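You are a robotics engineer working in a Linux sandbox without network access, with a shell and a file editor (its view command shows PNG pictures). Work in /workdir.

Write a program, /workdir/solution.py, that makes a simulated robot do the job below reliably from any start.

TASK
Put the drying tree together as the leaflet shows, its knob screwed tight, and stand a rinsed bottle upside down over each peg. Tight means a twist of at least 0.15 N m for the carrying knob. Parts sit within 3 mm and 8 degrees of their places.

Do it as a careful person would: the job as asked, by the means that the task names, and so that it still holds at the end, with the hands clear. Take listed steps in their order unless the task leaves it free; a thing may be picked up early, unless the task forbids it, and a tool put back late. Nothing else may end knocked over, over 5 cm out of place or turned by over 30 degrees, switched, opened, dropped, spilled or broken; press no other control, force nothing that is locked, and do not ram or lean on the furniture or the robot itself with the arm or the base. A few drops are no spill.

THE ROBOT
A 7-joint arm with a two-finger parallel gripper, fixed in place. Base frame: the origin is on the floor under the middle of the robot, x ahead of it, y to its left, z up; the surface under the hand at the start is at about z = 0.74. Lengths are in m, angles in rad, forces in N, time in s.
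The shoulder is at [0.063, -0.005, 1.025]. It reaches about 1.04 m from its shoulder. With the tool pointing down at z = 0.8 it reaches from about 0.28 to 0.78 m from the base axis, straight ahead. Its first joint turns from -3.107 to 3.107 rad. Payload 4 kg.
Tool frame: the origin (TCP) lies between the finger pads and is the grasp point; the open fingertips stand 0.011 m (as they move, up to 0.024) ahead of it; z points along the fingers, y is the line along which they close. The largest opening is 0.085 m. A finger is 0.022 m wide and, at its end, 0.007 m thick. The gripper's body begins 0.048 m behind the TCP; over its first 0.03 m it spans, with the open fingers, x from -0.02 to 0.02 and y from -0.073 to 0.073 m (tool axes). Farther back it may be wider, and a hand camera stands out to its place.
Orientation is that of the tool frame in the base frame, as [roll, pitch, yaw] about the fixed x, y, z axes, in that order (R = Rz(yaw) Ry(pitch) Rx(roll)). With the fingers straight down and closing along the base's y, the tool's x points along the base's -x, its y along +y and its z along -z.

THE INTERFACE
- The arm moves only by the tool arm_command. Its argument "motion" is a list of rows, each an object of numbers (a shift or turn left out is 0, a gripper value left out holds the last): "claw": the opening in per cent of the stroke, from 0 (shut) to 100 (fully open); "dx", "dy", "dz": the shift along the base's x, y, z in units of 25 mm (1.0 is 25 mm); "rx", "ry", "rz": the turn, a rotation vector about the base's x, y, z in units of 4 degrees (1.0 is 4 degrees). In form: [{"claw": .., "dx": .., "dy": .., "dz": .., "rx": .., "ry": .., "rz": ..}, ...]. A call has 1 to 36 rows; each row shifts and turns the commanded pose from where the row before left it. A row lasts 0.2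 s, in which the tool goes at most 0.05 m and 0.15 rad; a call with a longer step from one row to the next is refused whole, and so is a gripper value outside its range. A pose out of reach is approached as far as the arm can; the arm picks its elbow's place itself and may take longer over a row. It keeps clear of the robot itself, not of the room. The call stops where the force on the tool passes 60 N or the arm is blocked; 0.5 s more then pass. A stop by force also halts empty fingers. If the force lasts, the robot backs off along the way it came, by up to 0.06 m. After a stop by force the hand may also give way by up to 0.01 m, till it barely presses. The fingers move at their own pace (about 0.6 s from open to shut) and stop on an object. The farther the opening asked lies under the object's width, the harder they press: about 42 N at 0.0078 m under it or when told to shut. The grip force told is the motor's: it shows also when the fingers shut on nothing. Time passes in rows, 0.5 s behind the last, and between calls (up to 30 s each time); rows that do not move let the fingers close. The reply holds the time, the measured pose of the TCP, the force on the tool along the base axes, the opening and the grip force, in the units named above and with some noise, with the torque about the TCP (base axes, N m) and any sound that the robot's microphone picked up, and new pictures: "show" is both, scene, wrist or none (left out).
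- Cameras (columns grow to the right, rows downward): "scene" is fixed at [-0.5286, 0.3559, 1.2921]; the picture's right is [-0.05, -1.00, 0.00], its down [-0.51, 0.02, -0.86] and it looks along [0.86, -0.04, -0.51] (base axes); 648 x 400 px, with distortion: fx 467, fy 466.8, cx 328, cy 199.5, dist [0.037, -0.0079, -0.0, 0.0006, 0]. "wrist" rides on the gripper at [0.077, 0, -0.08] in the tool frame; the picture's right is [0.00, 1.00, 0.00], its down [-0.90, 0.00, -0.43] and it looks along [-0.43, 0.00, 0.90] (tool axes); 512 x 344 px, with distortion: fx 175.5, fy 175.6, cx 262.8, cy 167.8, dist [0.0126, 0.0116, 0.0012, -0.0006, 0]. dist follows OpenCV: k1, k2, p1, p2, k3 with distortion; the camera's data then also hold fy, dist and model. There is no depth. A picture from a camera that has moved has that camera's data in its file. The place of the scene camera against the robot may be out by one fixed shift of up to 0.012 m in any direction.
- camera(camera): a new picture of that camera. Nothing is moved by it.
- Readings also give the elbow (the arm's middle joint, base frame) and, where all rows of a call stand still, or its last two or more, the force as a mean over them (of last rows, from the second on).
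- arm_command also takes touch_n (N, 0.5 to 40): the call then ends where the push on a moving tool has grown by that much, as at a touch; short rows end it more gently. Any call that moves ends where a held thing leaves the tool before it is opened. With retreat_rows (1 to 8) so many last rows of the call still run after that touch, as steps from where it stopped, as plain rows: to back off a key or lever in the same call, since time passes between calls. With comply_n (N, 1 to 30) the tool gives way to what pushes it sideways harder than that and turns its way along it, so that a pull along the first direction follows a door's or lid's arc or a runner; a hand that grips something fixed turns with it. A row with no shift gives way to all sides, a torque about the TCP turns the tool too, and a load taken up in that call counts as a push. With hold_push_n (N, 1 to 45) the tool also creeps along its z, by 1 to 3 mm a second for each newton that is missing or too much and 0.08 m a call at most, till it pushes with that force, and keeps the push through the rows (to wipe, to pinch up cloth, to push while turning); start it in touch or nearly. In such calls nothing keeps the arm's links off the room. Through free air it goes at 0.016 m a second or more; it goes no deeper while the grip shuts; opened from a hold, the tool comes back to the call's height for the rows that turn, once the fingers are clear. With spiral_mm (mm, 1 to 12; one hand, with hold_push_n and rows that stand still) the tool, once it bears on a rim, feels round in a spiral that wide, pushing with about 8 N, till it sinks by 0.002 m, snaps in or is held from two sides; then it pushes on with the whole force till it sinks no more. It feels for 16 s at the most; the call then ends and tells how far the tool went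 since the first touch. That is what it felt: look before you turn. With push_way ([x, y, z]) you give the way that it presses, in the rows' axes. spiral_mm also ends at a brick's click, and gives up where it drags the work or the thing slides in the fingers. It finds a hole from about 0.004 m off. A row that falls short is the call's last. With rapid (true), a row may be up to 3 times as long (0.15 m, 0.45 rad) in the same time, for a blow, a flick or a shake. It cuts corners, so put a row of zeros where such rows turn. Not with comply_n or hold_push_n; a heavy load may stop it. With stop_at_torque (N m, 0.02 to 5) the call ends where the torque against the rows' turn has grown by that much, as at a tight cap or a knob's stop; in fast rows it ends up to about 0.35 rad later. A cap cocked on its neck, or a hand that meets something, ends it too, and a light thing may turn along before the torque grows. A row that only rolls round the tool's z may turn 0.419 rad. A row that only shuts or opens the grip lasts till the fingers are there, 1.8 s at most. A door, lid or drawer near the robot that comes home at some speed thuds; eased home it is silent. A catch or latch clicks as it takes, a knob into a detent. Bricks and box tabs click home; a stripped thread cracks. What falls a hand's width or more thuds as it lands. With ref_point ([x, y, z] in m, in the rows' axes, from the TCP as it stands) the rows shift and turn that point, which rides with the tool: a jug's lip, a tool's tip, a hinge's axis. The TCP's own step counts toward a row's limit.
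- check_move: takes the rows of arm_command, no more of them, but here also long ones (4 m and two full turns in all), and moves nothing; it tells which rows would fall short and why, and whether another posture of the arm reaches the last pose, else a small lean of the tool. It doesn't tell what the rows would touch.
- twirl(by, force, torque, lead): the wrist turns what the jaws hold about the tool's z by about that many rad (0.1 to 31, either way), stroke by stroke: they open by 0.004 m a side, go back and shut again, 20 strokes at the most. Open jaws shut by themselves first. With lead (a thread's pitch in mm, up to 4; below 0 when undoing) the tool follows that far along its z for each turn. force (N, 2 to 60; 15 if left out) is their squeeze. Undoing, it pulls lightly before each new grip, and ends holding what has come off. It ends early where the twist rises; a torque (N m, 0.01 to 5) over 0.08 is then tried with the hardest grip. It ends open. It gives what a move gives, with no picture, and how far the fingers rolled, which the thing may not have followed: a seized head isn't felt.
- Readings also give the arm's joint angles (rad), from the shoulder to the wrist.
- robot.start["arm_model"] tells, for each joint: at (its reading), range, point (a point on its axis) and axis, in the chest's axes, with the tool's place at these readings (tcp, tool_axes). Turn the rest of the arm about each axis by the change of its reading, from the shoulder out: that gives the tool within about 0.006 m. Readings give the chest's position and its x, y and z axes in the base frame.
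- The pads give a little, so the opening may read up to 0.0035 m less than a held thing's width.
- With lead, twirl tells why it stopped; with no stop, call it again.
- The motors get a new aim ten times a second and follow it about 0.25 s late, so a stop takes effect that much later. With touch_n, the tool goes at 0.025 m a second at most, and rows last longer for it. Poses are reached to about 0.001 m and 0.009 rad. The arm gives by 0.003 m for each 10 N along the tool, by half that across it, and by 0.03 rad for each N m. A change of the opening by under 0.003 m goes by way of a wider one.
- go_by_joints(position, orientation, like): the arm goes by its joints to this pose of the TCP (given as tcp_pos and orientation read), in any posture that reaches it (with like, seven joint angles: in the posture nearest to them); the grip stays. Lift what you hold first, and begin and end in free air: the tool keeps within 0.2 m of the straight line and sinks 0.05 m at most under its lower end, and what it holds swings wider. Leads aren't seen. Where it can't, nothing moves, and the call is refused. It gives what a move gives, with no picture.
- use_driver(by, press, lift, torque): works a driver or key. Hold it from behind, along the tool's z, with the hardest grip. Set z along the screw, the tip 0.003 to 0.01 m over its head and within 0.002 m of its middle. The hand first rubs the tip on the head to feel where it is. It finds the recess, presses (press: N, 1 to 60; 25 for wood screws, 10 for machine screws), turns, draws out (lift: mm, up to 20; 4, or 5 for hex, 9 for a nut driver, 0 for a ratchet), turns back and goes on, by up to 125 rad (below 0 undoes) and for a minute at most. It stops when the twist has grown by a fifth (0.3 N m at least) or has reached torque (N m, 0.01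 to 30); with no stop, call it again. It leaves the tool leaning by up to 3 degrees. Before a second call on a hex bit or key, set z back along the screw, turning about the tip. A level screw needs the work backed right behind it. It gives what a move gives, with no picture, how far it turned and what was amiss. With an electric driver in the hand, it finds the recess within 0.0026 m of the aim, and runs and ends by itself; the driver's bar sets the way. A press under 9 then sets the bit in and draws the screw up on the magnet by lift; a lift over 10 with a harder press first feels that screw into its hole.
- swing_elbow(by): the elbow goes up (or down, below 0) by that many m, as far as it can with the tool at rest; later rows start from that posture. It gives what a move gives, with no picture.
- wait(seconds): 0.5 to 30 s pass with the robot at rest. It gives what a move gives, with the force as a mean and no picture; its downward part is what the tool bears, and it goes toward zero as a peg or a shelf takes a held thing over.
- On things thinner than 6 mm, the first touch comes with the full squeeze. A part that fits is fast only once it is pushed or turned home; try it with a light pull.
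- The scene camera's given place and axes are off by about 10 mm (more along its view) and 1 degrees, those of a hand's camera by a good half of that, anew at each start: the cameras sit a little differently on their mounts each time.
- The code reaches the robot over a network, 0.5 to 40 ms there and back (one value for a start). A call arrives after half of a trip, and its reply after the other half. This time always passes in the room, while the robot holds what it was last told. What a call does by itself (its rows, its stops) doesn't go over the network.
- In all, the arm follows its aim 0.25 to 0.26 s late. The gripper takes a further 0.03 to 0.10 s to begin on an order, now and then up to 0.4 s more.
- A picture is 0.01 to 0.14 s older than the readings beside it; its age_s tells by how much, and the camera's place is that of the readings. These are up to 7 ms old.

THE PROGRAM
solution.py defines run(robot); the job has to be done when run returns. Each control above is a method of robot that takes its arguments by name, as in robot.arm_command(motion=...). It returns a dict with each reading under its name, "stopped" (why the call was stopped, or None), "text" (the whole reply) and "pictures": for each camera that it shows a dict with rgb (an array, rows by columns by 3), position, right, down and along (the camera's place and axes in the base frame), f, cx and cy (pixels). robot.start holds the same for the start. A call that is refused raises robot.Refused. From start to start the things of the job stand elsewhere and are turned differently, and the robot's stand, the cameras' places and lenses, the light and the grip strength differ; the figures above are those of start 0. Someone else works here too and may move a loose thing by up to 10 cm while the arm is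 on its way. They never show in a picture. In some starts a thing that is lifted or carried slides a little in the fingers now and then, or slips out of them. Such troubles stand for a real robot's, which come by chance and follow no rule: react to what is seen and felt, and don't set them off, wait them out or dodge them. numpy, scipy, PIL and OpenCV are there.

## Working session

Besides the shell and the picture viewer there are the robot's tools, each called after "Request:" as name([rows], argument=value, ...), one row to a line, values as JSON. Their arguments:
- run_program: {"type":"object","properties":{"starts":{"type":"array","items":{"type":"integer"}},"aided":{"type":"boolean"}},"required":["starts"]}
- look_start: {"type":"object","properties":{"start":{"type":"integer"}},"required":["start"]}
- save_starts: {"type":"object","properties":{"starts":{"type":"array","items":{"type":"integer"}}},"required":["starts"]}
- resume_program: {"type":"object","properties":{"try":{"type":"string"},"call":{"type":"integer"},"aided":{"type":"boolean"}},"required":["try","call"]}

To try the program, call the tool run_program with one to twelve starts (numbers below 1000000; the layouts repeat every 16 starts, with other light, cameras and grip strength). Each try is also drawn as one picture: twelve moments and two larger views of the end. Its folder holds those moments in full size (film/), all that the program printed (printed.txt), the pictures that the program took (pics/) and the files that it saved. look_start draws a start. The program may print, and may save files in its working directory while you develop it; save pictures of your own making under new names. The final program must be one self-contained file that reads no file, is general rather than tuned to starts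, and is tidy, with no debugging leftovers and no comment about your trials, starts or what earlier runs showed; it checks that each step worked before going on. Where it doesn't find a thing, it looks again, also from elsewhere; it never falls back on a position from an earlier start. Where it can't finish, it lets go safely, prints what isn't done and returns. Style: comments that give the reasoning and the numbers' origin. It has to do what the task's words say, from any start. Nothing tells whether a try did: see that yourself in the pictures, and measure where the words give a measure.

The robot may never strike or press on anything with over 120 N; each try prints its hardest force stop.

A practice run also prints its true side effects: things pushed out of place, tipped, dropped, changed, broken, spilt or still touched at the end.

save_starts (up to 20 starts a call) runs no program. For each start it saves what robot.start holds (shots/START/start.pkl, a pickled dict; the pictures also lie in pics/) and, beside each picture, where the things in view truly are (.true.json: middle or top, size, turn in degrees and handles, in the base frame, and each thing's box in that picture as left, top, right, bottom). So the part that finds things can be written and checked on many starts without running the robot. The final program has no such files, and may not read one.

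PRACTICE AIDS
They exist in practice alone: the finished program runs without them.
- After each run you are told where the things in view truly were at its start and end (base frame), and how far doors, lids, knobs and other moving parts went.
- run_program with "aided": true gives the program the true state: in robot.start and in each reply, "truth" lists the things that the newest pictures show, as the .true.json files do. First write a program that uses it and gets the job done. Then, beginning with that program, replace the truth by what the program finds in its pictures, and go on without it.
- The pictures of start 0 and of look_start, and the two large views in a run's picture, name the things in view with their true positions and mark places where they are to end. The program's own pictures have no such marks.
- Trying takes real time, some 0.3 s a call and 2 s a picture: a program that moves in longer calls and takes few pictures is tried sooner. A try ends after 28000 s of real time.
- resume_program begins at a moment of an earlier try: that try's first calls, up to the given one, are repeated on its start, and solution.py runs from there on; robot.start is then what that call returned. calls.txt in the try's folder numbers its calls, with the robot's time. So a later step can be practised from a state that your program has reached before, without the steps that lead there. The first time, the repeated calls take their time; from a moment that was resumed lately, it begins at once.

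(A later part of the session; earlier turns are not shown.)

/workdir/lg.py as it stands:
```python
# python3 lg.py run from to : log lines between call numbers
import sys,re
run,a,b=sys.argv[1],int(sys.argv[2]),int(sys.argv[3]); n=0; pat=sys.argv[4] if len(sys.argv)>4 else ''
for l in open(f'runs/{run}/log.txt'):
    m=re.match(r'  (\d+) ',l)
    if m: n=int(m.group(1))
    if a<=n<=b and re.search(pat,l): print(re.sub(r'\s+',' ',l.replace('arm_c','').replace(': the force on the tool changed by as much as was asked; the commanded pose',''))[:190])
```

```bash
cd /workdir && cat src/80_job.py
```

```text
# --------------------------------------------------------------------------
# Handling
# --------------------------------------------------------------------------

# Once a part is on its post, rubbing pushes with up to 3 N (then the dish
# slides), and that is no reason to stop.
RUBBING = 6


class Place:
    """Where one part belongs: at a point in the axes of the part that bears
    it, down a post or peg that ends at the height top."""

    def __init__(self, shape, base, point, top):
        self.shape, self.base, self.point = shape, base, np.array(point)
        self.depth = top - point[2]
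        self.fillings = 0  # how often a part has been let go of here

    def seats(self):
        """The part's pose there, in all the ways in which it may be turned."""
        seat = upright(self.base.T @ pose(self.point))
        return np.array([seat @ yawed(angle * DEG)
                         for angle in np.arange(0, 360, 360 / (self.shape.turns or 48))])

    def offset(self, thing):
        return thing.middle() - Thing(self.shape, self.seats()[0]).middle()

    def holds(self, thing):
        """A part that is down on its post or peg has less play than the task's
        3 mm and 8 degrees; one that is not is off by far more. Pictures may
        add 3 mm."""
        turn = min(norm(difference(seat, thing.T)[3:]) for seat in self.seats())
        return (norm(self.offset(thing)) < 0.006 and
                (turn if self.shape.paint == "green" else lean(thing.T)) < 8 * DEG)


class Hand(Scout):
    """Takes parts and puts them down, looking before and after each step."""

    def __init__(self, robot):
        super().__init__(robot)
        self.grip = None
        # The held part's pose in tool axes, as gripped or after the last slide;
        # the pose that fitted the picture best then, and how well.
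        self.first_hold = self.seeming_hold = self.first_score = None
        self.taken = None  # how it lay, and the tool's pose and posture there

    @contextmanager
    def dip(self):
        """Whatever happens down there, the hand comes straight up again."""
        top = self.arm.T[2, 3]
        try:
            yield
        finally:
            self.rise(top - TABLE)

    def hover(self, T):
        """How far a part with this pose has to be lifted: off the post, if need be."""
        on_post = norm((T - self.dish.T)[:2, 3]) < 0.02
        return max(HOVER, on_post * (TABLE + STUD_TOP + 0.02 - T[2, 3]))

    def way(self, thing, place):
        """A grip that takes a part to a place, and the posture over it; or none.
        The turn of a sleeve's bore shows only when it stands."""
        if not (thing.shape is SLEEVE and thing.lies()):
            with suppress(Refusal):
                return self.world.plan(thing, *grips(thing), self.hover(thing.T),
                                       place.seats(), place.depth + HEADROOM)
        return None

    def pick(self, place):
        """A loose part for this place and its way there; or none. One that is
        in the way there goes first; then far ones, while the tree leaves the
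        most ways open."""
        world = self.world
        loose = sorted(world.all(place.shape, mounted=False), key=lambda thing: (
            norm(place.offset(thing)) > 0.07,
            world.doubt * world.dice.random() - norm(thing.middle() - world.chain.shoulder)))
        return next(((thing, *way) for thing in loose if (way := self.way(thing, place))), None)

    def take(self, thing, grip, q):
        """Grip a loose part and lift it."""
        arm, world, shape = self.arm, self.world, thing.shape
        planned, hover = thing.T, UP * self.hover(thing.T)
        arm.claw(opening(grip))
        self.travel(q, shifted(planned @ grip.pose, hover))
        view = self.look()
        if not self.track(thing, [view]):
            self.lose(thing, "is no longer where it was")
        self.settle(thing, [view])
        change = difference(planned, thing.T)
        if norm(change[:3]) > 0.01 or norm(change[3:]) > 8 * DEG:
            self.unsure_near = thing.middle()
            raise Trouble(f"the {shape.name} has moved")
        T = thing.T @ grip.pose
        if shape is SLEEVE and not thing.lies():
            self.eye.fit_turn([thing], [view], self.things)
        if not arm.can_reach(T):
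            raise Trouble(f"the arm cannot reach the {shape.name} that way")
        arm.line(shifted(T, hover))
        with self.dip():
            # A touch in the last 3 mm is a tip on the tray, and does no harm.
            if not arm.line(T, touch_n=TOUCH) and arm.T[2, 3] > T[2, 3] + 0.003:
                self.unsure_near = thing.middle()
                raise Trouble(f"the hand touched something on its way to the {shape.name}")
            arm.claw(0)
            if abs(arm.width - grip.width) > 0.005:
                arm.claw(opening(grip))
                self.unsure_near = thing.middle()
                raise Trouble(f"the fingers did not close on the {shape.name}")
            # Closing pads centre the part and set its axis square to them.
            hold = inverse(arm.T) @ thing.T
            point, axis = apply(inverse(arm.T), T[:3, 3]), hold[:3, 2]
            hold = pose(point * (1, 0, 1), np.cross(axis, axis * (1, 0, 1))) @ shifted(hold, -point)
            world.held, world.hold, self.first_hold = thing, hold, hold
            self.grip, self.taken = grip, (arm.T @ hold, T, q)
            self.first_score, self.seeming_hold = self.fit_held(self.look(), hold, 0.004, 0.07, 8)
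        self.check_grip()

    def check_grip(self):
        """See that the part is still between the fingers. The opening may read
        up to 3.5 mm under its width."""
        arm, world, thing = self.arm, self.world, self.world.held
        if thing and (arm.reply["stopped"] or arm.width < self.grip.width - 0.004):
            arm.claw(0)
            if arm.width < 0.003:
                thing.T, world.held = arm.T @ world.hold, None
                self.rise(0.15)  # clear of it, however it has landed
                self.lose(thing, "slipped out of the fingers")

    def fit_held(self, view, hold, slide=0.001, swing=0.012, reach=4):
        """Fit the held part, which can slide and swing between the pads, may
        roll about the stretch that is gripped, and hardly moves in any other
        way. Gives the fit's score and the part's pose in tool axes."""
        thing, tool = self.world.held, view.tool
        thing.T = tool @ hold
        # The spread about the TCP in tool axes, carried over to the part's origin.
        lever, axis = thing.T[:3, 3] - tool[:3, 3], thing.T[:3, 2]
        M = np.kron(np.eye(2), tool[:3, :3])
        M[:3, 3:] = np.cross(tool[:3, :3].T, lever).T
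        spread = M * (slide, 0.0005, slide, 0.008, swing, 0.008)
        roll = 0.05 * np.r_[np.cross(axis, lever), axis]
        reaches = [r for r in (12, 8, 4, 3, 2, 2) if r <= reach]
        self.eye.fit([(thing, [view], spread @ spread.T + np.outer(roll, roll))],
                     self.things, reaches)
        return view.closeness(thing, self.things), inverse(tool) @ thing.T

    def see_held(self, view):
        """Measure how the part sits in the fingers. So near the lens, a small
        error of the camera's place looks like a slide. So slides are measured
        against the picture taken on gripping, and believed only where they fit
        clearly better; a swing only where it fits better still."""
        world, seeming = self.world, self.seeming_hold
        score = self.fit_held(view, seeming)[0]
        if score < max(self.first_score - 0.1, 0.5):
            slides = [pose((x, 0, z)) for x, z in [(0, 0), (0, 0.008), (0.008, 0), (-0.008, 0)]]
            swings = [pose(turn=(0, angle * DEG, 0)) for angle in (7, -7, 15, -15)]
            bar = max(score + 0.12, 0.5)
            for starts, swing in ((slides, 0.012), (slides + swings, 0.1)):
                slid = max((self.fit_held(view, start @ seeming, 0.006, swing, 12)
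                            for start in starts), key=lambda fit: fit[0])
                if slid[0] > bar:
                    score, self.seeming_hold = slid
                    bar = score + 0.04
            if self.seeming_hold is not seeming:
                self.first_hold = self.first_hold @ inverse(seeming) @ self.seeming_hold
        if score > 0.4:
            world.hold = self.fit_held(view, self.first_hold)[1]
        world.held.T = view.tool @ world.hold
        if score <= 0.4:
            raise Trouble(f"the {world.held.shape.name} does not show in the fingers as it should")

    def release(self):
        thing = self.world.held
        thing.T, self.world.held = self.arm.T @ self.world.hold, None
        self.arm.claw(opening(self.grip))

    def set_down(self, seats=None):
        """Put the held part down in one of these poses, or as it lay before;
        failing that, take the hand back to where it gripped, which was free."""
        arm, world = self.arm, self.world
        rest, T, q = self.taken
        if seats is None:
            turns = range(0, 360, 15) if world.held.shape.turns == 0 else [0]
            seats = np.array([rest @ yawed(turn * DEG) for turn in turns])
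        poses, hover = seats @ inverse(world.hold), self.hover(rest)
        with suppress(Refusal):
            i, q = world.choose(poses, hover, opening(self.grip), arm.q, 1 + poses[:, 2, 2])
            T = poses[i]
        self.travel(q, shifted(T, UP * hover))
        with self.dip():
            if arm.line(shifted(T, UP * 0.005), touch_n=TOUCH):
                arm.line(shifted(T, UP * -0.005), step=0.001, touch_n=TOUCH)
            self.check_grip()
            self.release()

    def spare_seats(self, thing):
        """Sets of poses on bare spots of the bench from which a part can be
        taken in the usual way, or will be a step nearer to that."""
        shape, world = thing.shape, self.world
        spots = [spot for spot in world.room.bare_spots(self.overviews)
                 if 0.35 < norm((spot - world.chain.shoulder)[:2]) < 0.75 and
                 all(norm((spot - other.middle())[:2]) > 0.09 for other in self.things)]
        spots.sort(key=lambda spot: norm(spot - thing.middle()) + world.doubt * world.dice.random())
        standing = [np.eye(4)] + [Thing(shape, np.eye(4)).reversed()] * (shape is SLEEVE)
        lying = [pose(UP * height, (0, tilt, 0)) @ pose(-UP * length(shape) / 2, UP * roll * DEG)
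                 for tilt, height, _ in shape.rests if tilt == 90 * DEG for roll in range(0, 360, 60)]
        for rests in [lying] if shape.turns == 0 else [standing, lying]:
            if rests and spots:
                yield np.array([pose(spot, UP * turn * DEG) @ rest for spot in spots[:4]
                                for turn in range(0, 360, 30) for rest in rests])

    def shift(self, shape):
        """No such part can be put into the tree from where it is: move one to
        a bare spot first."""
        world = self.world
        for thing in sorted(world.all(shape, mounted=False), key=lambda _: world.dice.random()):
            for seats, (grip, costs) in itertools.product(self.spare_seats(thing),
                                                          makeshift_grips(thing)):
                try:
                    grip, q = world.plan(thing, grip, costs, self.hover(thing.T), seats, HOVER)
                except Refusal:
                    continue
                self.take(thing, grip, q)
                self.set_down(seats)
                if lean(thing.T) > 135 * DEG and shape is SLEEVE:  # its ends are alike
                    thing.T = thing.reversed()
                return
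        for thing in world.all(shape, mounted=False):
            self.unsure_near = thing.middle()  # it may lie otherwise than it seemed
        raise Trouble(f"no {shape.name} that can be gripped was found")

    def force(self):
        """The mean force on the tool at rest; it is good to 0.3 N."""
        return np.array(self.arm.call("wait", seconds=0.5)["mean force"])

    def engaged(self):
        """Whether the held part is on its post, and not on top of it: lifted
        by a hair and moved sideways, it then meets the post."""
        arm, T = self.arm, self.arm.T
        across = heading(bearing(T[:3, 1]))  # the pads bear this way best
        pushes = []
        for side in (1, -1):
            arm.line(shifted(T, 0.0015 * UP + 0.0022 * side * across))
            pushes.append(-self.force() @ across)
        arm.line(T)
        return pushes[0] - pushes[1] > 1.5

    def put(self, place):
        """Slide the held part down its post or peg, and let go."""
        arm, world, thing = self.arm, self.world, self.world.held
        name, top = thing.shape.name, place.depth
        i, q = world.choose(place.seats() @ inverse(world.hold), top + HEADROOM,
                            opening(self.grip), arm.q)

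        def aim(height):
            return shifted(place.seats()[i] @ inverse(world.hold), UP * height)

        def measure():
            self.check_grip()
            view = self.look()
            self.see_held(view)
            self.see_tree(view)
            return difference(aim(0), arm.T)

        def lower(start, aside):
            """In stages, since each takes out what the one before went astray;
            the square post begins 16 mm under the top. The last one creeps."""
            stages = [(z, 0.005) for z in (top - 0.006, top - 0.013, top - 0.026) if 0.003 < z < start]
            for z, step in stages + [(0.003, 0.005), (-0.001, 0.001)]:
                limit = RUBBING if arm.T[2, 3] < aim(top - 0.022)[2, 3] else TOUCH
                if not arm.line(shifted(aim(z), aside), step=step, touch_n=limit):
                    break

        self.travel(q, aim(top + HEADROOM))
        with self.dip():
            for _ in range(5):
                off = measure()
                if norm(off[:2]) < 0.002 and off[2] < top + 0.013 and norm(off[3:]) < 2 * DEG:
                    break
                arm.line(aim(top + 0.01), step=0.01, touch_n=TOUCH)
            else:
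                raise Trouble(f"the {name} could not be lined up")
            unloaded, aside = np.array(arm.reply["mean force"]), np.zeros(3)
            for catch in range(7):
                lower(off[2], aside)
                off = measure()
                push = (arm.reply["mean force"] - unloaded) * (1, 1, 0)
                # A held part's height is known to some 3 mm. The knob goes only
                # 8 mm down its stud, so there the hand feels for it as well.
                if off[2] < 0.005 and (top > 0.02 or self.engaged()):
                    break
                # Give way to a post that pushes sideways. On a flat end, feel
                # round in steps of about a bore's play.
                if norm(push) > 1:
                    aside = off[:3] * (1, 1, 0) + 0.001 * push / norm(push)
                else:
                    aside = 0.0005 * (2 + catch // 2) * heading(catch * 144 * DEG)
                arm.line(shifted(aim(max(off[2], 0) + 0.002), aside))
            else:
                self.tree_moved = True  # for all that is known
                raise Trouble(f"the {name} caught {1000 * off[2]:.0f} mm over its seat")
            self.release()
            thing.T, thing.place = place.seats()[i], place
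            place.fillings += 1

    def sits(self, thing, views, least=0.5):
        """Whether these pictures show a part in its place."""
        was = thing.T
        if not (self.track(thing, views, PEGGED if thing.shape is BOTTLE else SEATED, least) and
                thing.place.holds(thing)):
            thing.T = was
        return thing.T is not was

    def inspect(self, thing):
        """See that a part has stayed in its place. Where the picture from
        here leaves doubt, look from three more sides."""
        view = self.look()
        self.see_tree(view)
        if not self.sits(thing, [view]):
            self.judge(thing)

    def look_over(self, point):
        stations = self.sides(point * (1, 1, 0) + UP * (TABLE + VIEWING), (110, 0, -110))
        views = [view for station in stations for view in self.look_from(*station)]
        if not views:
            raise Trouble("the hand cannot get over the tree")
        self.see_tree(*views)
        return views

    def judge(self, thing):
        views = self.look_over(thing.middle())
        if self.sits(thing, views):
            return
        if not self.track(thing, views, RESTING):
            self.lose(thing, "is not to be seen in its place")
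        if not thing.place.holds(thing):
            thing.place = None
            raise Trouble(f"the {thing.shape.name} does not sit right")


# --------------------------------------------------------------------------
# The job
# --------------------------------------------------------------------------

ATTEMPTS = 10  # for each step
PUTS = 3  # with one grip
TWIST = 0.25  # N m; 0.15 is asked for, and the wrist's reading is noisy
LEAD = 1.25  # mm a turn, as for an M8 stud


class Job(Hand):

    def __init__(self, robot):
        super().__init__(robot)
        self.home = self.arm.T
        self.tight = self.knob_jammed = False
        self.failed_puts = 0  # with the present grip
        self.vain_searches = 0

    def persist(self, step, *arguments):
        """Do a step. After a trouble, find out how things stand and try anew,
        with other grips and ways. Tells whether the step was done."""
        for attempt in range(ATTEMPTS):
            self.world.doubt = 0.15 * attempt
            try:
                self.check_grip()
                if self.tree_moved:
                    self.refind_dish()
                step(*arguments)
                return True
            except Trouble as trouble:
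                print(f"Trouble: {trouble}")
        return False

    def occupant(self, place):
        return next((thing for thing in self.things if thing.place is place), None)

    def recover(self, place):
        """Find out how things lie after a mishap. A part that went missing
        near its place may have dropped into it."""
        near, seat = self.unsure_near, place.seats()[0]
        if place.shape in self.missing() and norm((near - seat[:3, 3])[:2]) < 0.04:
            views = self.look_over(seat[:3, 3])
            thing = Thing(place.shape, seat)
            thing.place = place
            if not self.occupant(place) and self.sits(thing, views, 0.7):
                self.things.append(thing)
        self.search(near)

    def fetch(self, place):
        """Get a part for this place into the hand."""
        world, shape = self.world, place.shape
        if not world.all(shape, mounted=False) and self.vain_searches < 2:
            self.search(self.dish.T[:3, 3], most=24)
            self.vain_searches += not world.all(shape, mounted=False)
        for _ in range(3):  # a sleeve may have to be freed first and stood up then
            choice = self.pick(place)
            if choice:
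                self.failed_puts = 0
                return self.take(*choice)
            self.failed_puts = PUTS  # a makeshift grip is not for the tree
            self.shift(shape)
        raise Trouble(f"the {shape.name} cannot be brought to its place")

    def fill(self, place):
        """Bring a part to its place, from wherever the last attempt ended."""
        world, thing = self.world, self.world.held
        if thing and (self.failed_puts >= PUTS or thing.shape is not place.shape):
            self.set_down()
            if thing.shape is KNOB and thing.lies():  # its ends look much alike
                thing.T = thing.reversed()
        if self.unsure_near is not None and not world.held:
            self.recover(place)
        if not world.held and not self.occupant(place):
            self.fetch(place)
        if world.held:
            self.failed_puts += 1
            self.put(place)
        self.inspect(self.occupant(place))

    def tighten(self, place):
        """Screw the knob down, the hand in line with the post."""
        arm, world = self.arm, self.world
        if not self.occupant(place):
            self.fill(place)
        knob = self.occupant(place)
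        grip, costs = grips(knob)
        poses = upright(knob.T) @ grip.pose[costs == 0]
        i, q = world.choose(poses, 0.04, opening(grip), arm.q)
        arm.claw(opening(grip))
        self.travel(q, shifted(poses[i], UP * 0.04))
        self.see_knob(knob)
        T = shifted(poses[i], (self.dish.T - poses[i])[:3, 3] * (1, 1, 0))
        with self.dip():
            arm.line(shifted(T, UP * 0.025))
            if not arm.line(T, touch_n=TOUCH):
                raise Trouble("the hand touched something on its way to the knob")
            if self.knob_jammed:  # back to the start of the thread
                arm.call("twirl", by=-7, force=20, lead=-LEAD)
            # The thread takes 38 rad, and a call gives some 15.
            for _ in range(5):
                stopped = arm.call("twirl", by=31, force=20, torque=TWIST, lead=LEAD)["stopped"]
                if stopped:
                    break
            knob.T = shifted(knob.T, UP * (arm.T[2, 3] - T[2, 3]))
            arm.claw(opening(grip))
        # From above its height is known to some 2 mm. One that has jammed
        # stops within a turn, 6 mm high.
        proud = self.see_knob(knob)
        firm = "rose to the torque" in (stopped or "")
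        self.tight, self.knob_jammed = firm and proud < 0.004, firm and proud >= 0.004
        if not self.tight:
            raise Trouble(f"the knob stands {1000 * proud:.0f} mm high; turning ended so: {stopped}")

    def see_knob(self, knob):
        """See that the knob is on its stud, and how far it has yet to go down."""
        view = self.look()
        self.see_tree(view)
        if not self.track(knob, [view], (0.0005, 0.0005, 0.005, 0.008, 0.008, FREE), 0.4):
            self.judge(knob)
        home = STACK[-1][1] - THREAD
        knob.place.point[2] = np.clip(knob.T[2, 3] - TABLE, home, home + THREAD)
        return knob.T[2, 3] - TABLE - home

    def pegs(self, star):
        """A star's pegs. The hand comes at them best from the left or right,
        so those in front and behind go first, while it is still free there."""
        out = heading(bearing(star.T[:3, 3] - self.world.chain.shoulder))
        places = [Place(BOTTLE, star, (x, y, DISC_TOP), PEG_TOP) for x, y, _ in star.shape.grips]
        return sorted(places, key=lambda place: -abs(star.T[:3, :3] @ place.point @ out))

    def finish(self, pegs):
        """Look at the bottles from above, and put right what is not."""
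        for place in pegs:
            if not self.occupant(place):
                self.fill(place)
        views = self.look_over(self.dish.T[:3, 3])
        bottles = [self.occupant(place) for place in pegs]
        for thing in bottles:
            if self.match(thing, views)[0] >= 40 and not self.sits(thing, views):
                self.judge(thing)
        # A bottle's 2.8 mm of play use up nearly all of the 3 mm allowed, and
        # these pictures are good to 0.5 mm. One near the edge is set down anew.
        for thing, place in zip(bottles, pegs):
            if norm(place.offset(thing)[:2]) > 0.0022 and place.fillings < 3 and self.way(thing, place):
                thing.place = None
                self.finish(pegs)
                return

    def work(self):
        """The leaflet's steps in their order. Each rests on the one before,
        except that one bottle does not depend on another."""
        self.survey()
        places = [Place(shape, self.dish, (0, 0, height), STUD_TOP) for shape, height in STACK]
        steps = [(self.fill, place) for place in places] + [(self.tighten, places[-1])]
        if all(self.persist(*step) for step in steps):
            pegs = []
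            for star in [self.occupant(place) for place in places[::2]]:
                for place in self.pegs(star):
                    pegs.append(place)
                    self.persist(self.fill, place)
                self.persist(self.finish, pegs)

    def withdraw(self):
        """Let go of anything that is held, and go back to over where the hand began."""
        if self.world.held:
            self.set_down()
        self.rise(VIEWING)
        if self.world.room:
            self.look_from(self.home[:3, 3] * (1, 1, 0) + UP * (TABLE + CLEAR),
                           bearing(self.home[:3, 0]))

    def report(self):
        undone = [f"{count - len(self.world.all(shape, mounted=True))} x {shape.name} not in place"
                  for shape, count in KIT if len(self.world.all(shape, mounted=True)) < count]
        undone += ["knob not tight"] * (not self.tight) + ["hand not empty"] * bool(self.world.held)
        print("Not done: " + "; ".join(undone) if undone else "The tree and all its bottles are up.")


def run(robot):
    job = Job(robot)
    try:
        job.work()
    except Trouble as trouble:
        print(f"Stopped: {trouble}")
    job.tree_moved = False  # no need to look for the dish any more
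    job.persist(job.withdraw)
    job.report()
```

```bash
cd /workdir && cat src/x_dev.py src/x_fault.py t5.py t13.py; ls runs | tail -30; grep -n -i -E "pick|Trouble" runs/015_start7/log.txt | cut -c1-220 | head -60
```

```text
# ---------------- development only ----------------
import pickle as _pk, time as _tm, builtins as _b, os as _os, traceback as _tb
np.set_printoptions(precision=1,suppress=True,linewidth=200)
_LOG=open('log.txt','w'); _S={'n':0,'t0':_tm.time(),'truth':[],'job':None,'aim':None}
_NAMES={'drip dish':DISH,'large peg star':LARGE_STAR,'small peg star':SMALL_STAR,'spacer sleeve':SLEEVE,'carrying knob':KNOB,'rinsed bottle':BOTTLE}
_MID={'drip dish':.081,'large peg star':.031,'small peg star':.031,'spacer sleeve':.035,'carrying knob':.034,'bottle':.0554}
def _log(*a): _b.print(*a,file=_LOG,flush=True)
def print(*a): _log('PRINT',*a); _b.print('[%d]'%_S['n'],*a)
_KEYS={'stopped','text','clock','tcp_pos','orientation','wrist_force','wrist_torque','gripper_width','grasp_force','joint angles','elbow','chest position','chest axes','pictures','truth',"joints allow a turn about the tool's z of",'mean force'}
_call=Arm.call
def _c(self,name,**k):
    T0=self.T; _S['n']+=1; aim,_S['aim']=_S['aim'],None
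    try: r=_call(self,name,**k)
    except Trouble as e: _log('  %d'%_S['n'],'REFUSED',name,e,np.round(self.q,2).tolist(),'->',np.round(k.get('like',0),2).tolist()); raise
    if 'truth' in r: _S['truth']=r['truth']
    m=k.get('motion',[{}])
    if 'show' in k: _pk.dump({a:b for a,b in r.items() if a!='pictures'}|{'pictures':{'wrist':r['pictures']['wrist']|{'rgb':cv2.imencode('.png',r['pictures']['wrist']['rgb'])[1]}}},open('r_%03d.pkl'%_S['n'],'wb'))
    _log('  %d'%_S['n'],'%.0fs'%r['clock'],name[:5],'claw%.0f'%m[0]['claw'] if 'claw' in m[0] else '','pic' if 'show' in k else '','touch' if 'touch_n' in k else '','d',difference(T0,self.T)[:3]*1e3,
         *(['res',difference(aim,self.T)*[1e3,1e3,1e3,57,57,57]] if aim is not None else []),*(['q',np.round(self.q,2).tolist()] if name[0]=='g' else []),'z%.1f'%((self.T[2,3]-TABLE)*1e3),'F',r.get('mean force',r['wrist_force']),'w%.1f'%(r['gripper_width']*1e3),(r['stopped'] or '')[:110],*[f'{a}:{str(r[a])[:120]}' for a in r if a not in _KEYS])
    return r
Arm.call=_c
def _err(t):
    c=apply(t.T,UP*_MID[t.shape.name]); L=[u for u in _S['truth'] if _NAMES.get(u['name']) is t.shape]
    if not L: return t.shape.name[:6]+' -'
    u=min(L,key=lambda u:norm(c-u['centre']))
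    return '%s %s lean %.1f/%s%s'%(t.shape.name[:6],(c-u['centre'])*1e3,lean(t.T)/DEG,u['tilt'],' yaw %.1f'%(wrapped(bearing(t.T[:3,0])-u['yaw']*DEG,np.pi/2)/DEG) if t.shape.turns else '')
def _wrap(cls,name,after=None,before=None):
    f=getattr(cls,name,None)
    if f is None: return
    def g(self,*a,**k):
        if before: before(self,*a,**k)
        try: return f(self,*a,**k)
        finally:
            if after:
                try: after(self,*a,**k)
                except Exception: _log(_tb.format_exc())
    setattr(cls,name,g)
def _state(self,tag):
    _pk.dump(dict(n=_S['n'],mount=self.eye.mount,gains=self.eye.gains,things=[(t.shape.name,t.T,t.place is not None,t is self.world.held) for t in self.things],hold=self.world.hold,first=self.first_hold,seeming=self.seeming_hold,score=self.first_score,room=self.world.room.__dict__ if tag!='held' else None,q=self.arm.q),open('st_%03d_%s.pkl'%(_S['n'],tag),'wb'))
def _off(t): return ('off',(t.middle()-Thing(t.shape,t.place.seats()[0]).middle())*1e3) if t.place else ()
def _a_track(self,t,V,*a,**k): _log('  TRACK',_err(t),*['%d/%.2f'%v.match(t,self.things) for v in V],*_off(t)); _state(self,'track')
def _b_held(self,v): _S['hold']=self.world.hold; _S['first']=self.first_hold; _state(self,'held')
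def _a_held(self,v):
    t=self.world.held
    if t: _log('  HELD',_err(t),'%d/%.2f'%v.match(t,self.things),'cl %.2f/%.2f'%(v.closeness(t,self.things),self.first_score),'change',difference(_S['hold'],self.world.hold)*[1e3,1e3,1e3,57,57,57],'SLID' if self.first_hold is not _S['first'] else '')
def _a_tree(self,v,*a): _log('  TREE',*[_err(t)+' %d/%.2f'%v.match(t,self.things) for t in self.tree() if t.shape.paint in('green','grey')])
_wrap(Arm,'line',None,lambda s,T,*a,**k:_S.update(aim=T))
_wrap(Arm,'can_reach',None,lambda s,T:_S.update(n=_S['n']+1))
_wrap(Job,'track',_a_track); _wrap(Job,'settle',lambda s,t,V:len(V)==1 and _log('  SETTLE',_err(t),'%d/%.2f'%s.match(t,V))); _wrap(Job,'see_held',_a_held,_b_held); _wrap(Job,'see_tree',_a_tree)
_wrap(Job,'survey',lambda s:_log('SURVEY missing',[m.name for m in s.missing()],difference(np.eye(4),s.eye.mount)*1e3))
_wrap(Job,'search',lambda s,*a,**k:(_log('SEARCH missing',[m.name for m in s.missing()]),_state(s,'search')))
_wrap(Job,'find_dish',lambda s,*a,**k:_log('DISH',_err(s.dish) if s.dish else None))
_wrap(Job,'pick',None,lambda s,*a:_state(s,'pick'))
_wrap(Job,'take',None,lambda s,t,*a:_log('TAKE',t.shape.name,t.middle()*1e3,'lean %.0f'%(lean(t.T)/DEG),'real %.0fs'%(_tm.time()-_S['t0'])))
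_wrap(Job,'put',None,lambda s,p:_log('PUT at',p.point*1e3,'slant %.0f camz %.2f'%(180-lean(s.world.hold)/DEG,s.world.hold[0,2])))
_wrap(Job,'take',lambda s,*a:s.world.held and _log('  SEEMING',difference(s.first_hold,s.seeming_hold)*[1e3,1e3,1e3,57,57,57],'%.2f'%s.first_score))
_wrap(Job,'set_down',None,lambda s,*a:_log('SET DOWN',len(a)))
_wrap(Job,'shift',None,lambda s,sh:_log('SHIFT',sh.name))
_wrap(Job,'recover',None,lambda s,*a:_log('RECOVER',s.unsure_near*1e3))
_wrap(Job,'tighten',None,lambda s,*a:_log('TIGHTEN'))
_wrap(Job,'finish',None,lambda s,*a:_log('FINISH'))
_wrap(Job,'report',None,lambda s,*a:_b.print('real %.0fs, sim %.0fs, %d calls'%(_tm.time()-_S['t0'],s.arm.reply['clock'],_S['n'])))

# ---- fault injection ----
_F={'todo':None}
_take=Job.take
def _ftake(self,thing,grip,q):
    _take(self,thing,grip,q)
    arm=self.arm; rng=_F['rng']; sh=thing.shape
    if not self.world.held or grip.gap!=FINGER_GAP: return
    key='bottle%d'%len(self.world.all(BOTTLE,mounted=True)) if sh is BOTTLE else sh.name.split()[0]
    if 'drop '+key in _F['todo']:
        _F['todo'].remove('drop '+key)
        at=thing.middle(); to=self.dish.T[:3,3]-at; to[2]=0; to/=norm(to)
        T=shifted(arm.T,to*rng.uniform(0,.02)+UP*rng.uniform(-.02,.02))@pose(turn=(0,rng.choice([-1,1])*rng.uniform(.05,.2),0))
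        rows=[dict(r) for r in arm.rows(T,.02)]; rows[-1]['claw']=100*(sh.width+.02)/STROKE
        arm.call('arm_command',motion=rows+[{'dx':0.}]*5)
        _log('DROPPED',sh.name,at*1e3); arm.line(shifted(arm.T,UP*.03)); arm.claw(0)
    if 'dish '+key in _F['todo']:
        _F['todo'].remove('dish '+key)
        _log('DISH SHIFTED'); self.move_tree(shifted(self.dish.T,heading(rng.uniform(0,7))*rng.uniform(.02,.08))@yawed(rng.normal(0,.1)))
Job.take=_ftake
_pegs=Job.pegs
def _fpegs(self,star):
    if 'tray' in _F['todo']:
        _F['todo'].remove('tray'); B=self.world.all(BOTTLE); b=B[0]; d=heading(_F['rng'].uniform(0,7))*.06
        for t in sorted(B,key=lambda t:norm(t.middle()-b.middle()))[:4]: t.T=shifted(t.T,d)
        _log('TRAY SHIFTED')
    return _pegs(self,star)
Job.pegs=_fpegs
_PLANS={k:[] for k in range(16)}; _OLD={0:[],
        4:['drop carrying','drop bottle0'],5:['drop small','drop bottle2','dish large'],6:['drop spacer','drop bottle4'],7:['drop carrying','dish bottle6'],
        8:['drop bottle0','drop bottle3','dish carrying'],9:['drop spacer','tray'],10:['drop carrying','drop bottle7'],11:['drop spacer','drop carrying'],
        12:['drop spacer','drop bottle1'],13:['drop carrying','drop bottle6'],14:['drop large','drop small'],15:['drop spacer','drop bottle2']}
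_TCP=%TCP%
_run=run
def run(robot):
    k=int(np.argmin(norm(np.array(_TCP)-np.r_[robot.start['tcp_pos']])))
    _F['todo']=list(_PLANS[k]); _F['rng']=np.random.default_rng(k+%SEED%); _log('FAULTS',k,_F['todo'])
    _run(robot)
_put=Job.put
def _fput(self,place):
    if place.shape is BOTTLE and place.fillings==0 and _F['rng'].random()<.3:
        d=heading(_F['rng'].uniform(0,7))*.0028; _log('BIASED',d*1e3); p=place.point.copy(); place.point=p+d
        try: _put(self,place)
        finally: place.point=p
    else: _put(self,place)
Job.put=_fput
_PLANS.update({12:['drop spacer'],13:['drop carrying'],14:['drop large','drop small'],15:['drop spacer','drop bottle2'],0:['drop carrying'],5:['drop carrying'],8:['drop spacer']})
from h1 import *
def world(run,n,tag='pick'):
    L=sorted(glob.glob(f'runs/{run}/st_*_{tag}.pkl'),key=lambda f:abs(int(f.split('st_')[-1][:3])-n-0.1)); s=pickle.load(open(L[0],'rb'))
    st=pickle.load(open('shots/%d/start.pkl'%(int(run.split('start')[1])%16),'rb')); W=World(Chain(st)); W.room=Room.__new__(Room); W.room.__dict__.update(s['room'])
    for nm,T,m,h in s['things']:
        t=Thing(SH[nm],T); t.place=m or None; W.things.append(t)
    return W,s
if __name__=='__main__':
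    W,s=world('011_start7',72); t=W.all(SLEEVE)[0]; print([round(o-t.T[:3,3]@n,3) for n,o in W.room.planes], (t.T[:3,3]@W.room.back-W.room.front))
    P,c=grips(t); q,cost=W.columns(t.T@P,HOVER,0); ok=np.nonzero(cost<9)[0]; print(len(P),len(ok))
    g=np.array([W.gaps(q[i],opening(SLEEVE)).min() for i in ok]); o=np.argsort(-g)[:8]; print(g[o]*1e3,c[ok][o],cost[ok][o])
    print([np.round(r[0],2).tolist() for r in W.room.rods[2::2]])
# offline planning Monte Carlo: whole sequence with displaced dishes
from t5 import *
import sys
RUNS={0:'012_start16',1:'012_start17',2:'012_start18',3:'012_start19',4:'012_start4',5:'012_start21',6:'012_start6',7:'012_start7',8:'012_start24',9:'012_start9',10:'011_start10',11:'012_start43',12:'011_start12',13:'011_start13',14:'011_start14',15:'012_start31'}
MAST=[((-0.07, 0.162, TABLE), (-0.07, 0.162, 1.3), 0.035),((-0.07, 0.162, 1.33), (-0.07, 0.162, 1.5), 0.062),((-0.05, 0.03, 1.56), (-0.05, 0.27, 1.56), 0.115)]
def setup(k,seed):
    W,s=world(RUNS[k],0); W.room.rods=MAST+W.room.rods[2:]
    job=Job.__new__(Job); job.world=W; job.things=W.things; job.dish=W.all(DISH)[0]
    st=pickle.load(open('shots/%d/start.pkl'%k,'rb'))
    rng=np.random.default_rng(seed*100+k)
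    import json
    tr=json.load(open(glob.glob(f'shots/{k}/**/*scene*.true.json',recursive=True)[0])); tr=tr['things'] if isinstance(tr,dict) else tr
    if seed:
        was=job.dish.T
        if k in (0,1,7): was=was.copy(); was[:2,3]={0:(.311,.361),1:(.443,.279),7:(.453,.361)}[k]
        for _ in range(200):
            T=shifted(was,heading(rng.uniform(0,7))*rng.uniform(.05,.1))@yawed(rng.normal(0,.08))
            if W.room.on_bench(T[:3,3],.09) and all(norm((t.middle()-T[:3,3])[:2])>.125+{'large peg star':.08,'small peg star':.05,'bottle':.035}.get(t.shape.name,.02) for t in W.things if t is not job.dish) and min(norm((np.array(r[0])-T[:3,3])[:2]) for r in W.room.rods)>.13: job.dish.T=T; break
    return job,W,s['q']
def sim(k,seed):
    job,W,q=setup(k,seed); out=[]; legs=0; tmax=0
    def fill(pl):
        nonlocal q,legs,tmax
        for att in range(3):
            W.doubt=.15*att; W.held=None; t0=time.time()
            try:
                c=job.pick(pl)
                if not c: raise Trouble('no pick')
                t,G,q1=c; g=G.pose; w=opening(G); way=W.route(q,q1,w)
                W.held=t; W.hold=inverse(g)
                i,q2=W.choose(pl.seats()@g,pl.depth+HEADROOM,w,q1); way2=W.route(q1,q2,t.shape.width)
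                W.held=None; t.T=pl.seats()[i]; t.place=pl; q=q2; legs+=len(way)+len(way2)-2; tmax=max(tmax,time.time()-t0); return t
            except Trouble as e: err=str(e); W.held=None; out.append('.')
        out.append(f'{pl.shape.name[:6]}@{(pl.seats()[0][:3,3]-job.dish.T[:3,3]).round(2)}:{err[:14]}')
    places=[Place(sh,job.dish,(0,0,h),STUD_TOP) for sh,h in STACK]
    got=[fill(p) for p in places]
    if all(got):
        got[3].T=shifted(got[3].T,-UP*THREAD)
        for p in [peg for pl in places[::2] for peg in job.pegs(job.occupant(pl))]: fill(p)
    print(k,seed,job.dish.T[:2,3].round(2),'legs',legs,'tmax %.1f'%tmax,*out,flush=True)
if __name__=='__main__':
    for seed in map(int,sys.argv[1].split(',')):
        for k in (map(int,sys.argv[2].split(',')) if len(sys.argv)>2 else range(16)): sim(k,seed)
013_start0
013_start10
013_start2
013_start3
013_start5
013_start8
014_start0
014_start1
014_start10
014_start11
014_start2
014_start3
014_start4
014_start5
014_start6
014_start7
014_start8
014_start9
015_start0
015_start1
015_start11
015_start12
015_start13
015_start14
015_start15
015_start3
015_start4
015_start5
015_start7
015_start8
518:PRINT Trouble: the bottle cannot be brought to its place
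589:PRINT Trouble: the bottle cannot be brought to its place
656:PRINT Trouble: the bottle cannot be brought to its place
723:PRINT Trouble: the bottle cannot be brought to its place
790:PRINT Trouble: the bottle cannot be brought to its place
857:PRINT Trouble: the bottle cannot be brought to its place
928:PRINT Trouble: the bottle cannot be brought to its place
997:PRINT Trouble: the bottle cannot be brought to its place
1067:PRINT Trouble: the bottle cannot be brought to its place
1136:PRINT Trouble: the bottle cannot be brought to its place
1280:PRINT Trouble: the bottle cannot be brought to its place
1347:PRINT Trouble: the bottle cannot be brought to its place
1415:PRINT Trouble: the bottle cannot be brought to its place
1484:PRINT Trouble: the bottle cannot be brought to its place
1553:PRINT Trouble: the bottle cannot be brought to its place
1623:PRINT Trouble: the bottle cannot be brought to its place
1693:PRINT Trouble: the bottle cannot be brought to its place
1762:PRINT Trouble: the bottle cannot be brought to its place
1829:PRINT Trouble: the bottle cannot be brought to its place
1892:PRINT Trouble: the bottle cannot be brought to its place
```

```bash
cd /workdir && python3 lg.py 015_start7 0 460 'TAKE|PUT|SHIFT|FINISH|PRINT|BIASED|DISH' | head -50; ls runs/015_start7/*pick* | head -30; for r in 012_start7 014_start7; do echo $r; python3 lg.py $r 0 900 'TAKE bottle|PUT at'; done
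```

```text
DISH drip d [-0.6 0.1 -0. ] lean 0.0/0 yaw -0.3 
TAKE large peg star [282. 716.2 771. ] lean 0 real 429s 
PUT at [ 0. 0. 22.] slant 0 camz 0.00 
TAKE spacer sleeve [725.9 -32.3 775. ] lean 0 real 472s 
PUT at [ 0. 0. 52.] slant 20 camz -0.34 
TAKE small peg star [476.9 590.3 771. ] lean 0 real 504s 
PUT at [ 0. 0. 122.] slant 0 camz 0.00 
TAKE carrying knob [700. 189.2 774.3] lean 0 real 555s 
PUT at [ 0. 0. 154.] slant 0 camz -0.01 
TAKE bottle [108. 611.2 763.5] lean 90 real 740s 
BIASED [-2.7 -0.9 0. ] 
PUT at [-63.5 59.9 7.5] slant 80 camz -0.98 
TAKE bottle [643.7 54.6 764.4] lean 90 real 785s 
PUT at [ 60.8 -60.8 7.5] slant 80 camz -0.99 
TAKE bottle [149.6 567.6 763.3] lean 90 real 834s 
PUT at [-60.8 -60.8 7.5] slant 70 camz -0.94 
TAKE bottle [603.2 98.9 764.3] lean 90 real 893s 
PUT at [60.8 60.8 7.5] slant 70 camz -0.94 
FINISH 
FINISH 
TAKE bottle [365.6 359.6 824.3] lean 0 real 1017s 
PUT at [-60.8 60.8 7.5] slant 10 camz -0.18 
TAKE bottle [191.5 524.9 763.1] lean 90 real 1092s 
PUT at [-44. 0. 7.5] slant 70 camz -0.94 
SHIFT bottle 
TAKE bottle [521.4 186.6 763.8] lean 90 real 1264s 
SHIFT bottle 
TAKE bottle [233. 481.3 763.6] lean 90 real 1380s 
SHIFT bottle 
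TAKE bottle [344.3 576.4 758.7] lean 90 real 1443s 
PRINT Trouble: the bottle cannot be brought to its place 
SHIFT bottle 
TAKE bottle [562.3 142.9 764.3] lean 90 real 1498s 
SHIFT bottle 
TAKE bottle [646.3 249. 758.8] lean 90 real 1549s 
SHIFT bottle 
TAKE bottle [ 93.7 739.6 761.1] lean 90 real 1620s 
PRINT Trouble: the bottle cannot be brought to its place 
SHIFT bottle 
TAKE bottle [346.2 574.7 759.8] lean 90 real 1675s 
SHIFT bottle 
TAKE bottle [645.3 250.5 758.7] lean 90 real 1718s 
SHIFT bottle 
TAKE bottle [345.1 576. 761. ] lean 90 real 1768s 
runs/015_start7/st_035_pick.pkl
runs/015_start7/st_058_pick.pkl
runs/015_start7/st_080_pick.pkl
runs/015_start7/st_1003_pick.pkl
runs/015_start7/st_1020_pick.pkl
runs/015_start7/st_1037_pick.pkl
runs/015_start7/st_103_pick.pkl
runs/015_start7/st_1054_pick.pkl
runs/015_start7/st_1072_pick.pkl
runs/015_start7/st_1089_pick.pkl
runs/015_start7/st_1107_pick.pkl
runs/015_start7/st_1124_pick.pkl
runs/015_start7/st_1141_pick.pkl
runs/015_start7/st_1159_pick.pkl
runs/015_start7/st_1176_pick.pkl
runs/015_start7/st_1194_pick.pkl
runs/015_start7/st_1211_pick.pkl
runs/015_start7/st_1229_pick.pkl
runs/015_start7/st_1247_pick.pkl
runs/015_start7/st_1263_pick.pkl
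runs/015_start7/st_1281_pick.pkl
runs/015_start7/st_1299_pick.pkl
runs/015_start7/st_1317_pick.pkl
runs/015_start7/st_1333_pick.pkl
runs/015_start7/st_1349_pick.pkl
runs/015_start7/st_1366_pick.pkl
runs/015_start7/st_1380_pick.pkl
runs/015_start7/st_141_pick.pkl
runs/015_start7/st_166_pick.pkl
runs/015_start7/st_192_pick.pkl
012_start7
PUT at [ 0. 0. 22.] slant 0 camz 0.00 
PUT at [ 0. 0. 52.] slant 20 camz -0.34 
PUT at [ 0. 0. 122.] slant 0 camz -0.00 
PUT at [ 0. 0. 154.] slant 0 camz -0.00 
TAKE bottle [108.1 611.1 763.9] lean 90 real 858s 
PUT at [60.8 60.8 7.5] slant 80 camz -0.99 
TAKE bottle [643.4 54.8 764. ] lean 90 real 906s 
PUT at [-60.8 -60.8 7.5] slant 80 camz -0.99 
TAKE bottle [149.8 568. 763.6] lean 90 real 965s 
PUT at [ 60.8 -60.8 7.5] slant 80 camz -0.98 
TAKE bottle [603.2 99.4 763.7] lean 90 real 1029s 
PUT at [-60.8 60.8 7.5] slant 80 camz -0.98 
TAKE bottle [191.3 524.5 763.7] lean 90 real 1089s 
PUT at [44. 0. 7.5] slant 62 camz -0.88 
TAKE bottle [562.3 143. 764.6] lean 90 real 1157s 
PUT at [-44. 0. 7.5] slant 80 camz -0.98 
TAKE bottle [232.4 481. 763.3] lean 90 real 1212s 
PUT at [ 0. 44. 7.5] slant 70 camz -0.94 
TAKE bottle [521.6 186.4 764. ] lean 90 real 1270s 
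PUT at [ -0. -44. 7.5] slant 62 camz -0.88 
014_start7
PUT at [ 0. 0. 22.] slant 0 camz -0.00 
PUT at [ 0. 0. 52.] slant 20 camz -0.35 
PUT at [ 0. 0. 122.] slant 0 camz 0.00 
PUT at [ 0. 0. 154.] slant 0 camz -0.00 
PUT at [ 0. 0. 154.] slant 90 camz -1.00 
TAKE bottle [108.3 611.5 763.4] lean 90 real 781s 
PUT at [-60.8 60.8 7.5] slant 80 camz -0.99 
TAKE bottle [643.8 54.7 764.4] lean 90 real 825s 
PUT at [ 60.8 -60.8 7.5] slant 80 camz -0.99 
TAKE bottle [149.7 567.8 763.3] lean 90 real 873s 
PUT at [-60.8 -60.8 7.5] slant 70 camz -0.94 
TAKE bottle [603.4 99.1 764.6] lean 90 real 931s 
PUT at [60.8 60.8 7.5] slant 70 camz -0.94 
TAKE bottle [191.3 524.8 763.1] lean 90 real 985s 
PUT at [44. 0. 7.5] slant 62 camz -0.88 
TAKE bottle [562.4 143. 764.7] lean 90 real 1035s 
PUT at [-44. 0. 7.5] slant 80 camz -0.98 
TAKE bottle [232.4 481.2 763.2] lean 90 real 1084s 
PUT at [ -0. -44. 7.5] slant 70 camz -0.94 
PUT at [ -0. -44. 7.5] slant 70 camz -0.94 
TAKE bottle [521.6 186.7 764.1] lean 90 real 1211s 
PUT at [ 0. 44. 7.5] slant 62 camz -0.88 
```

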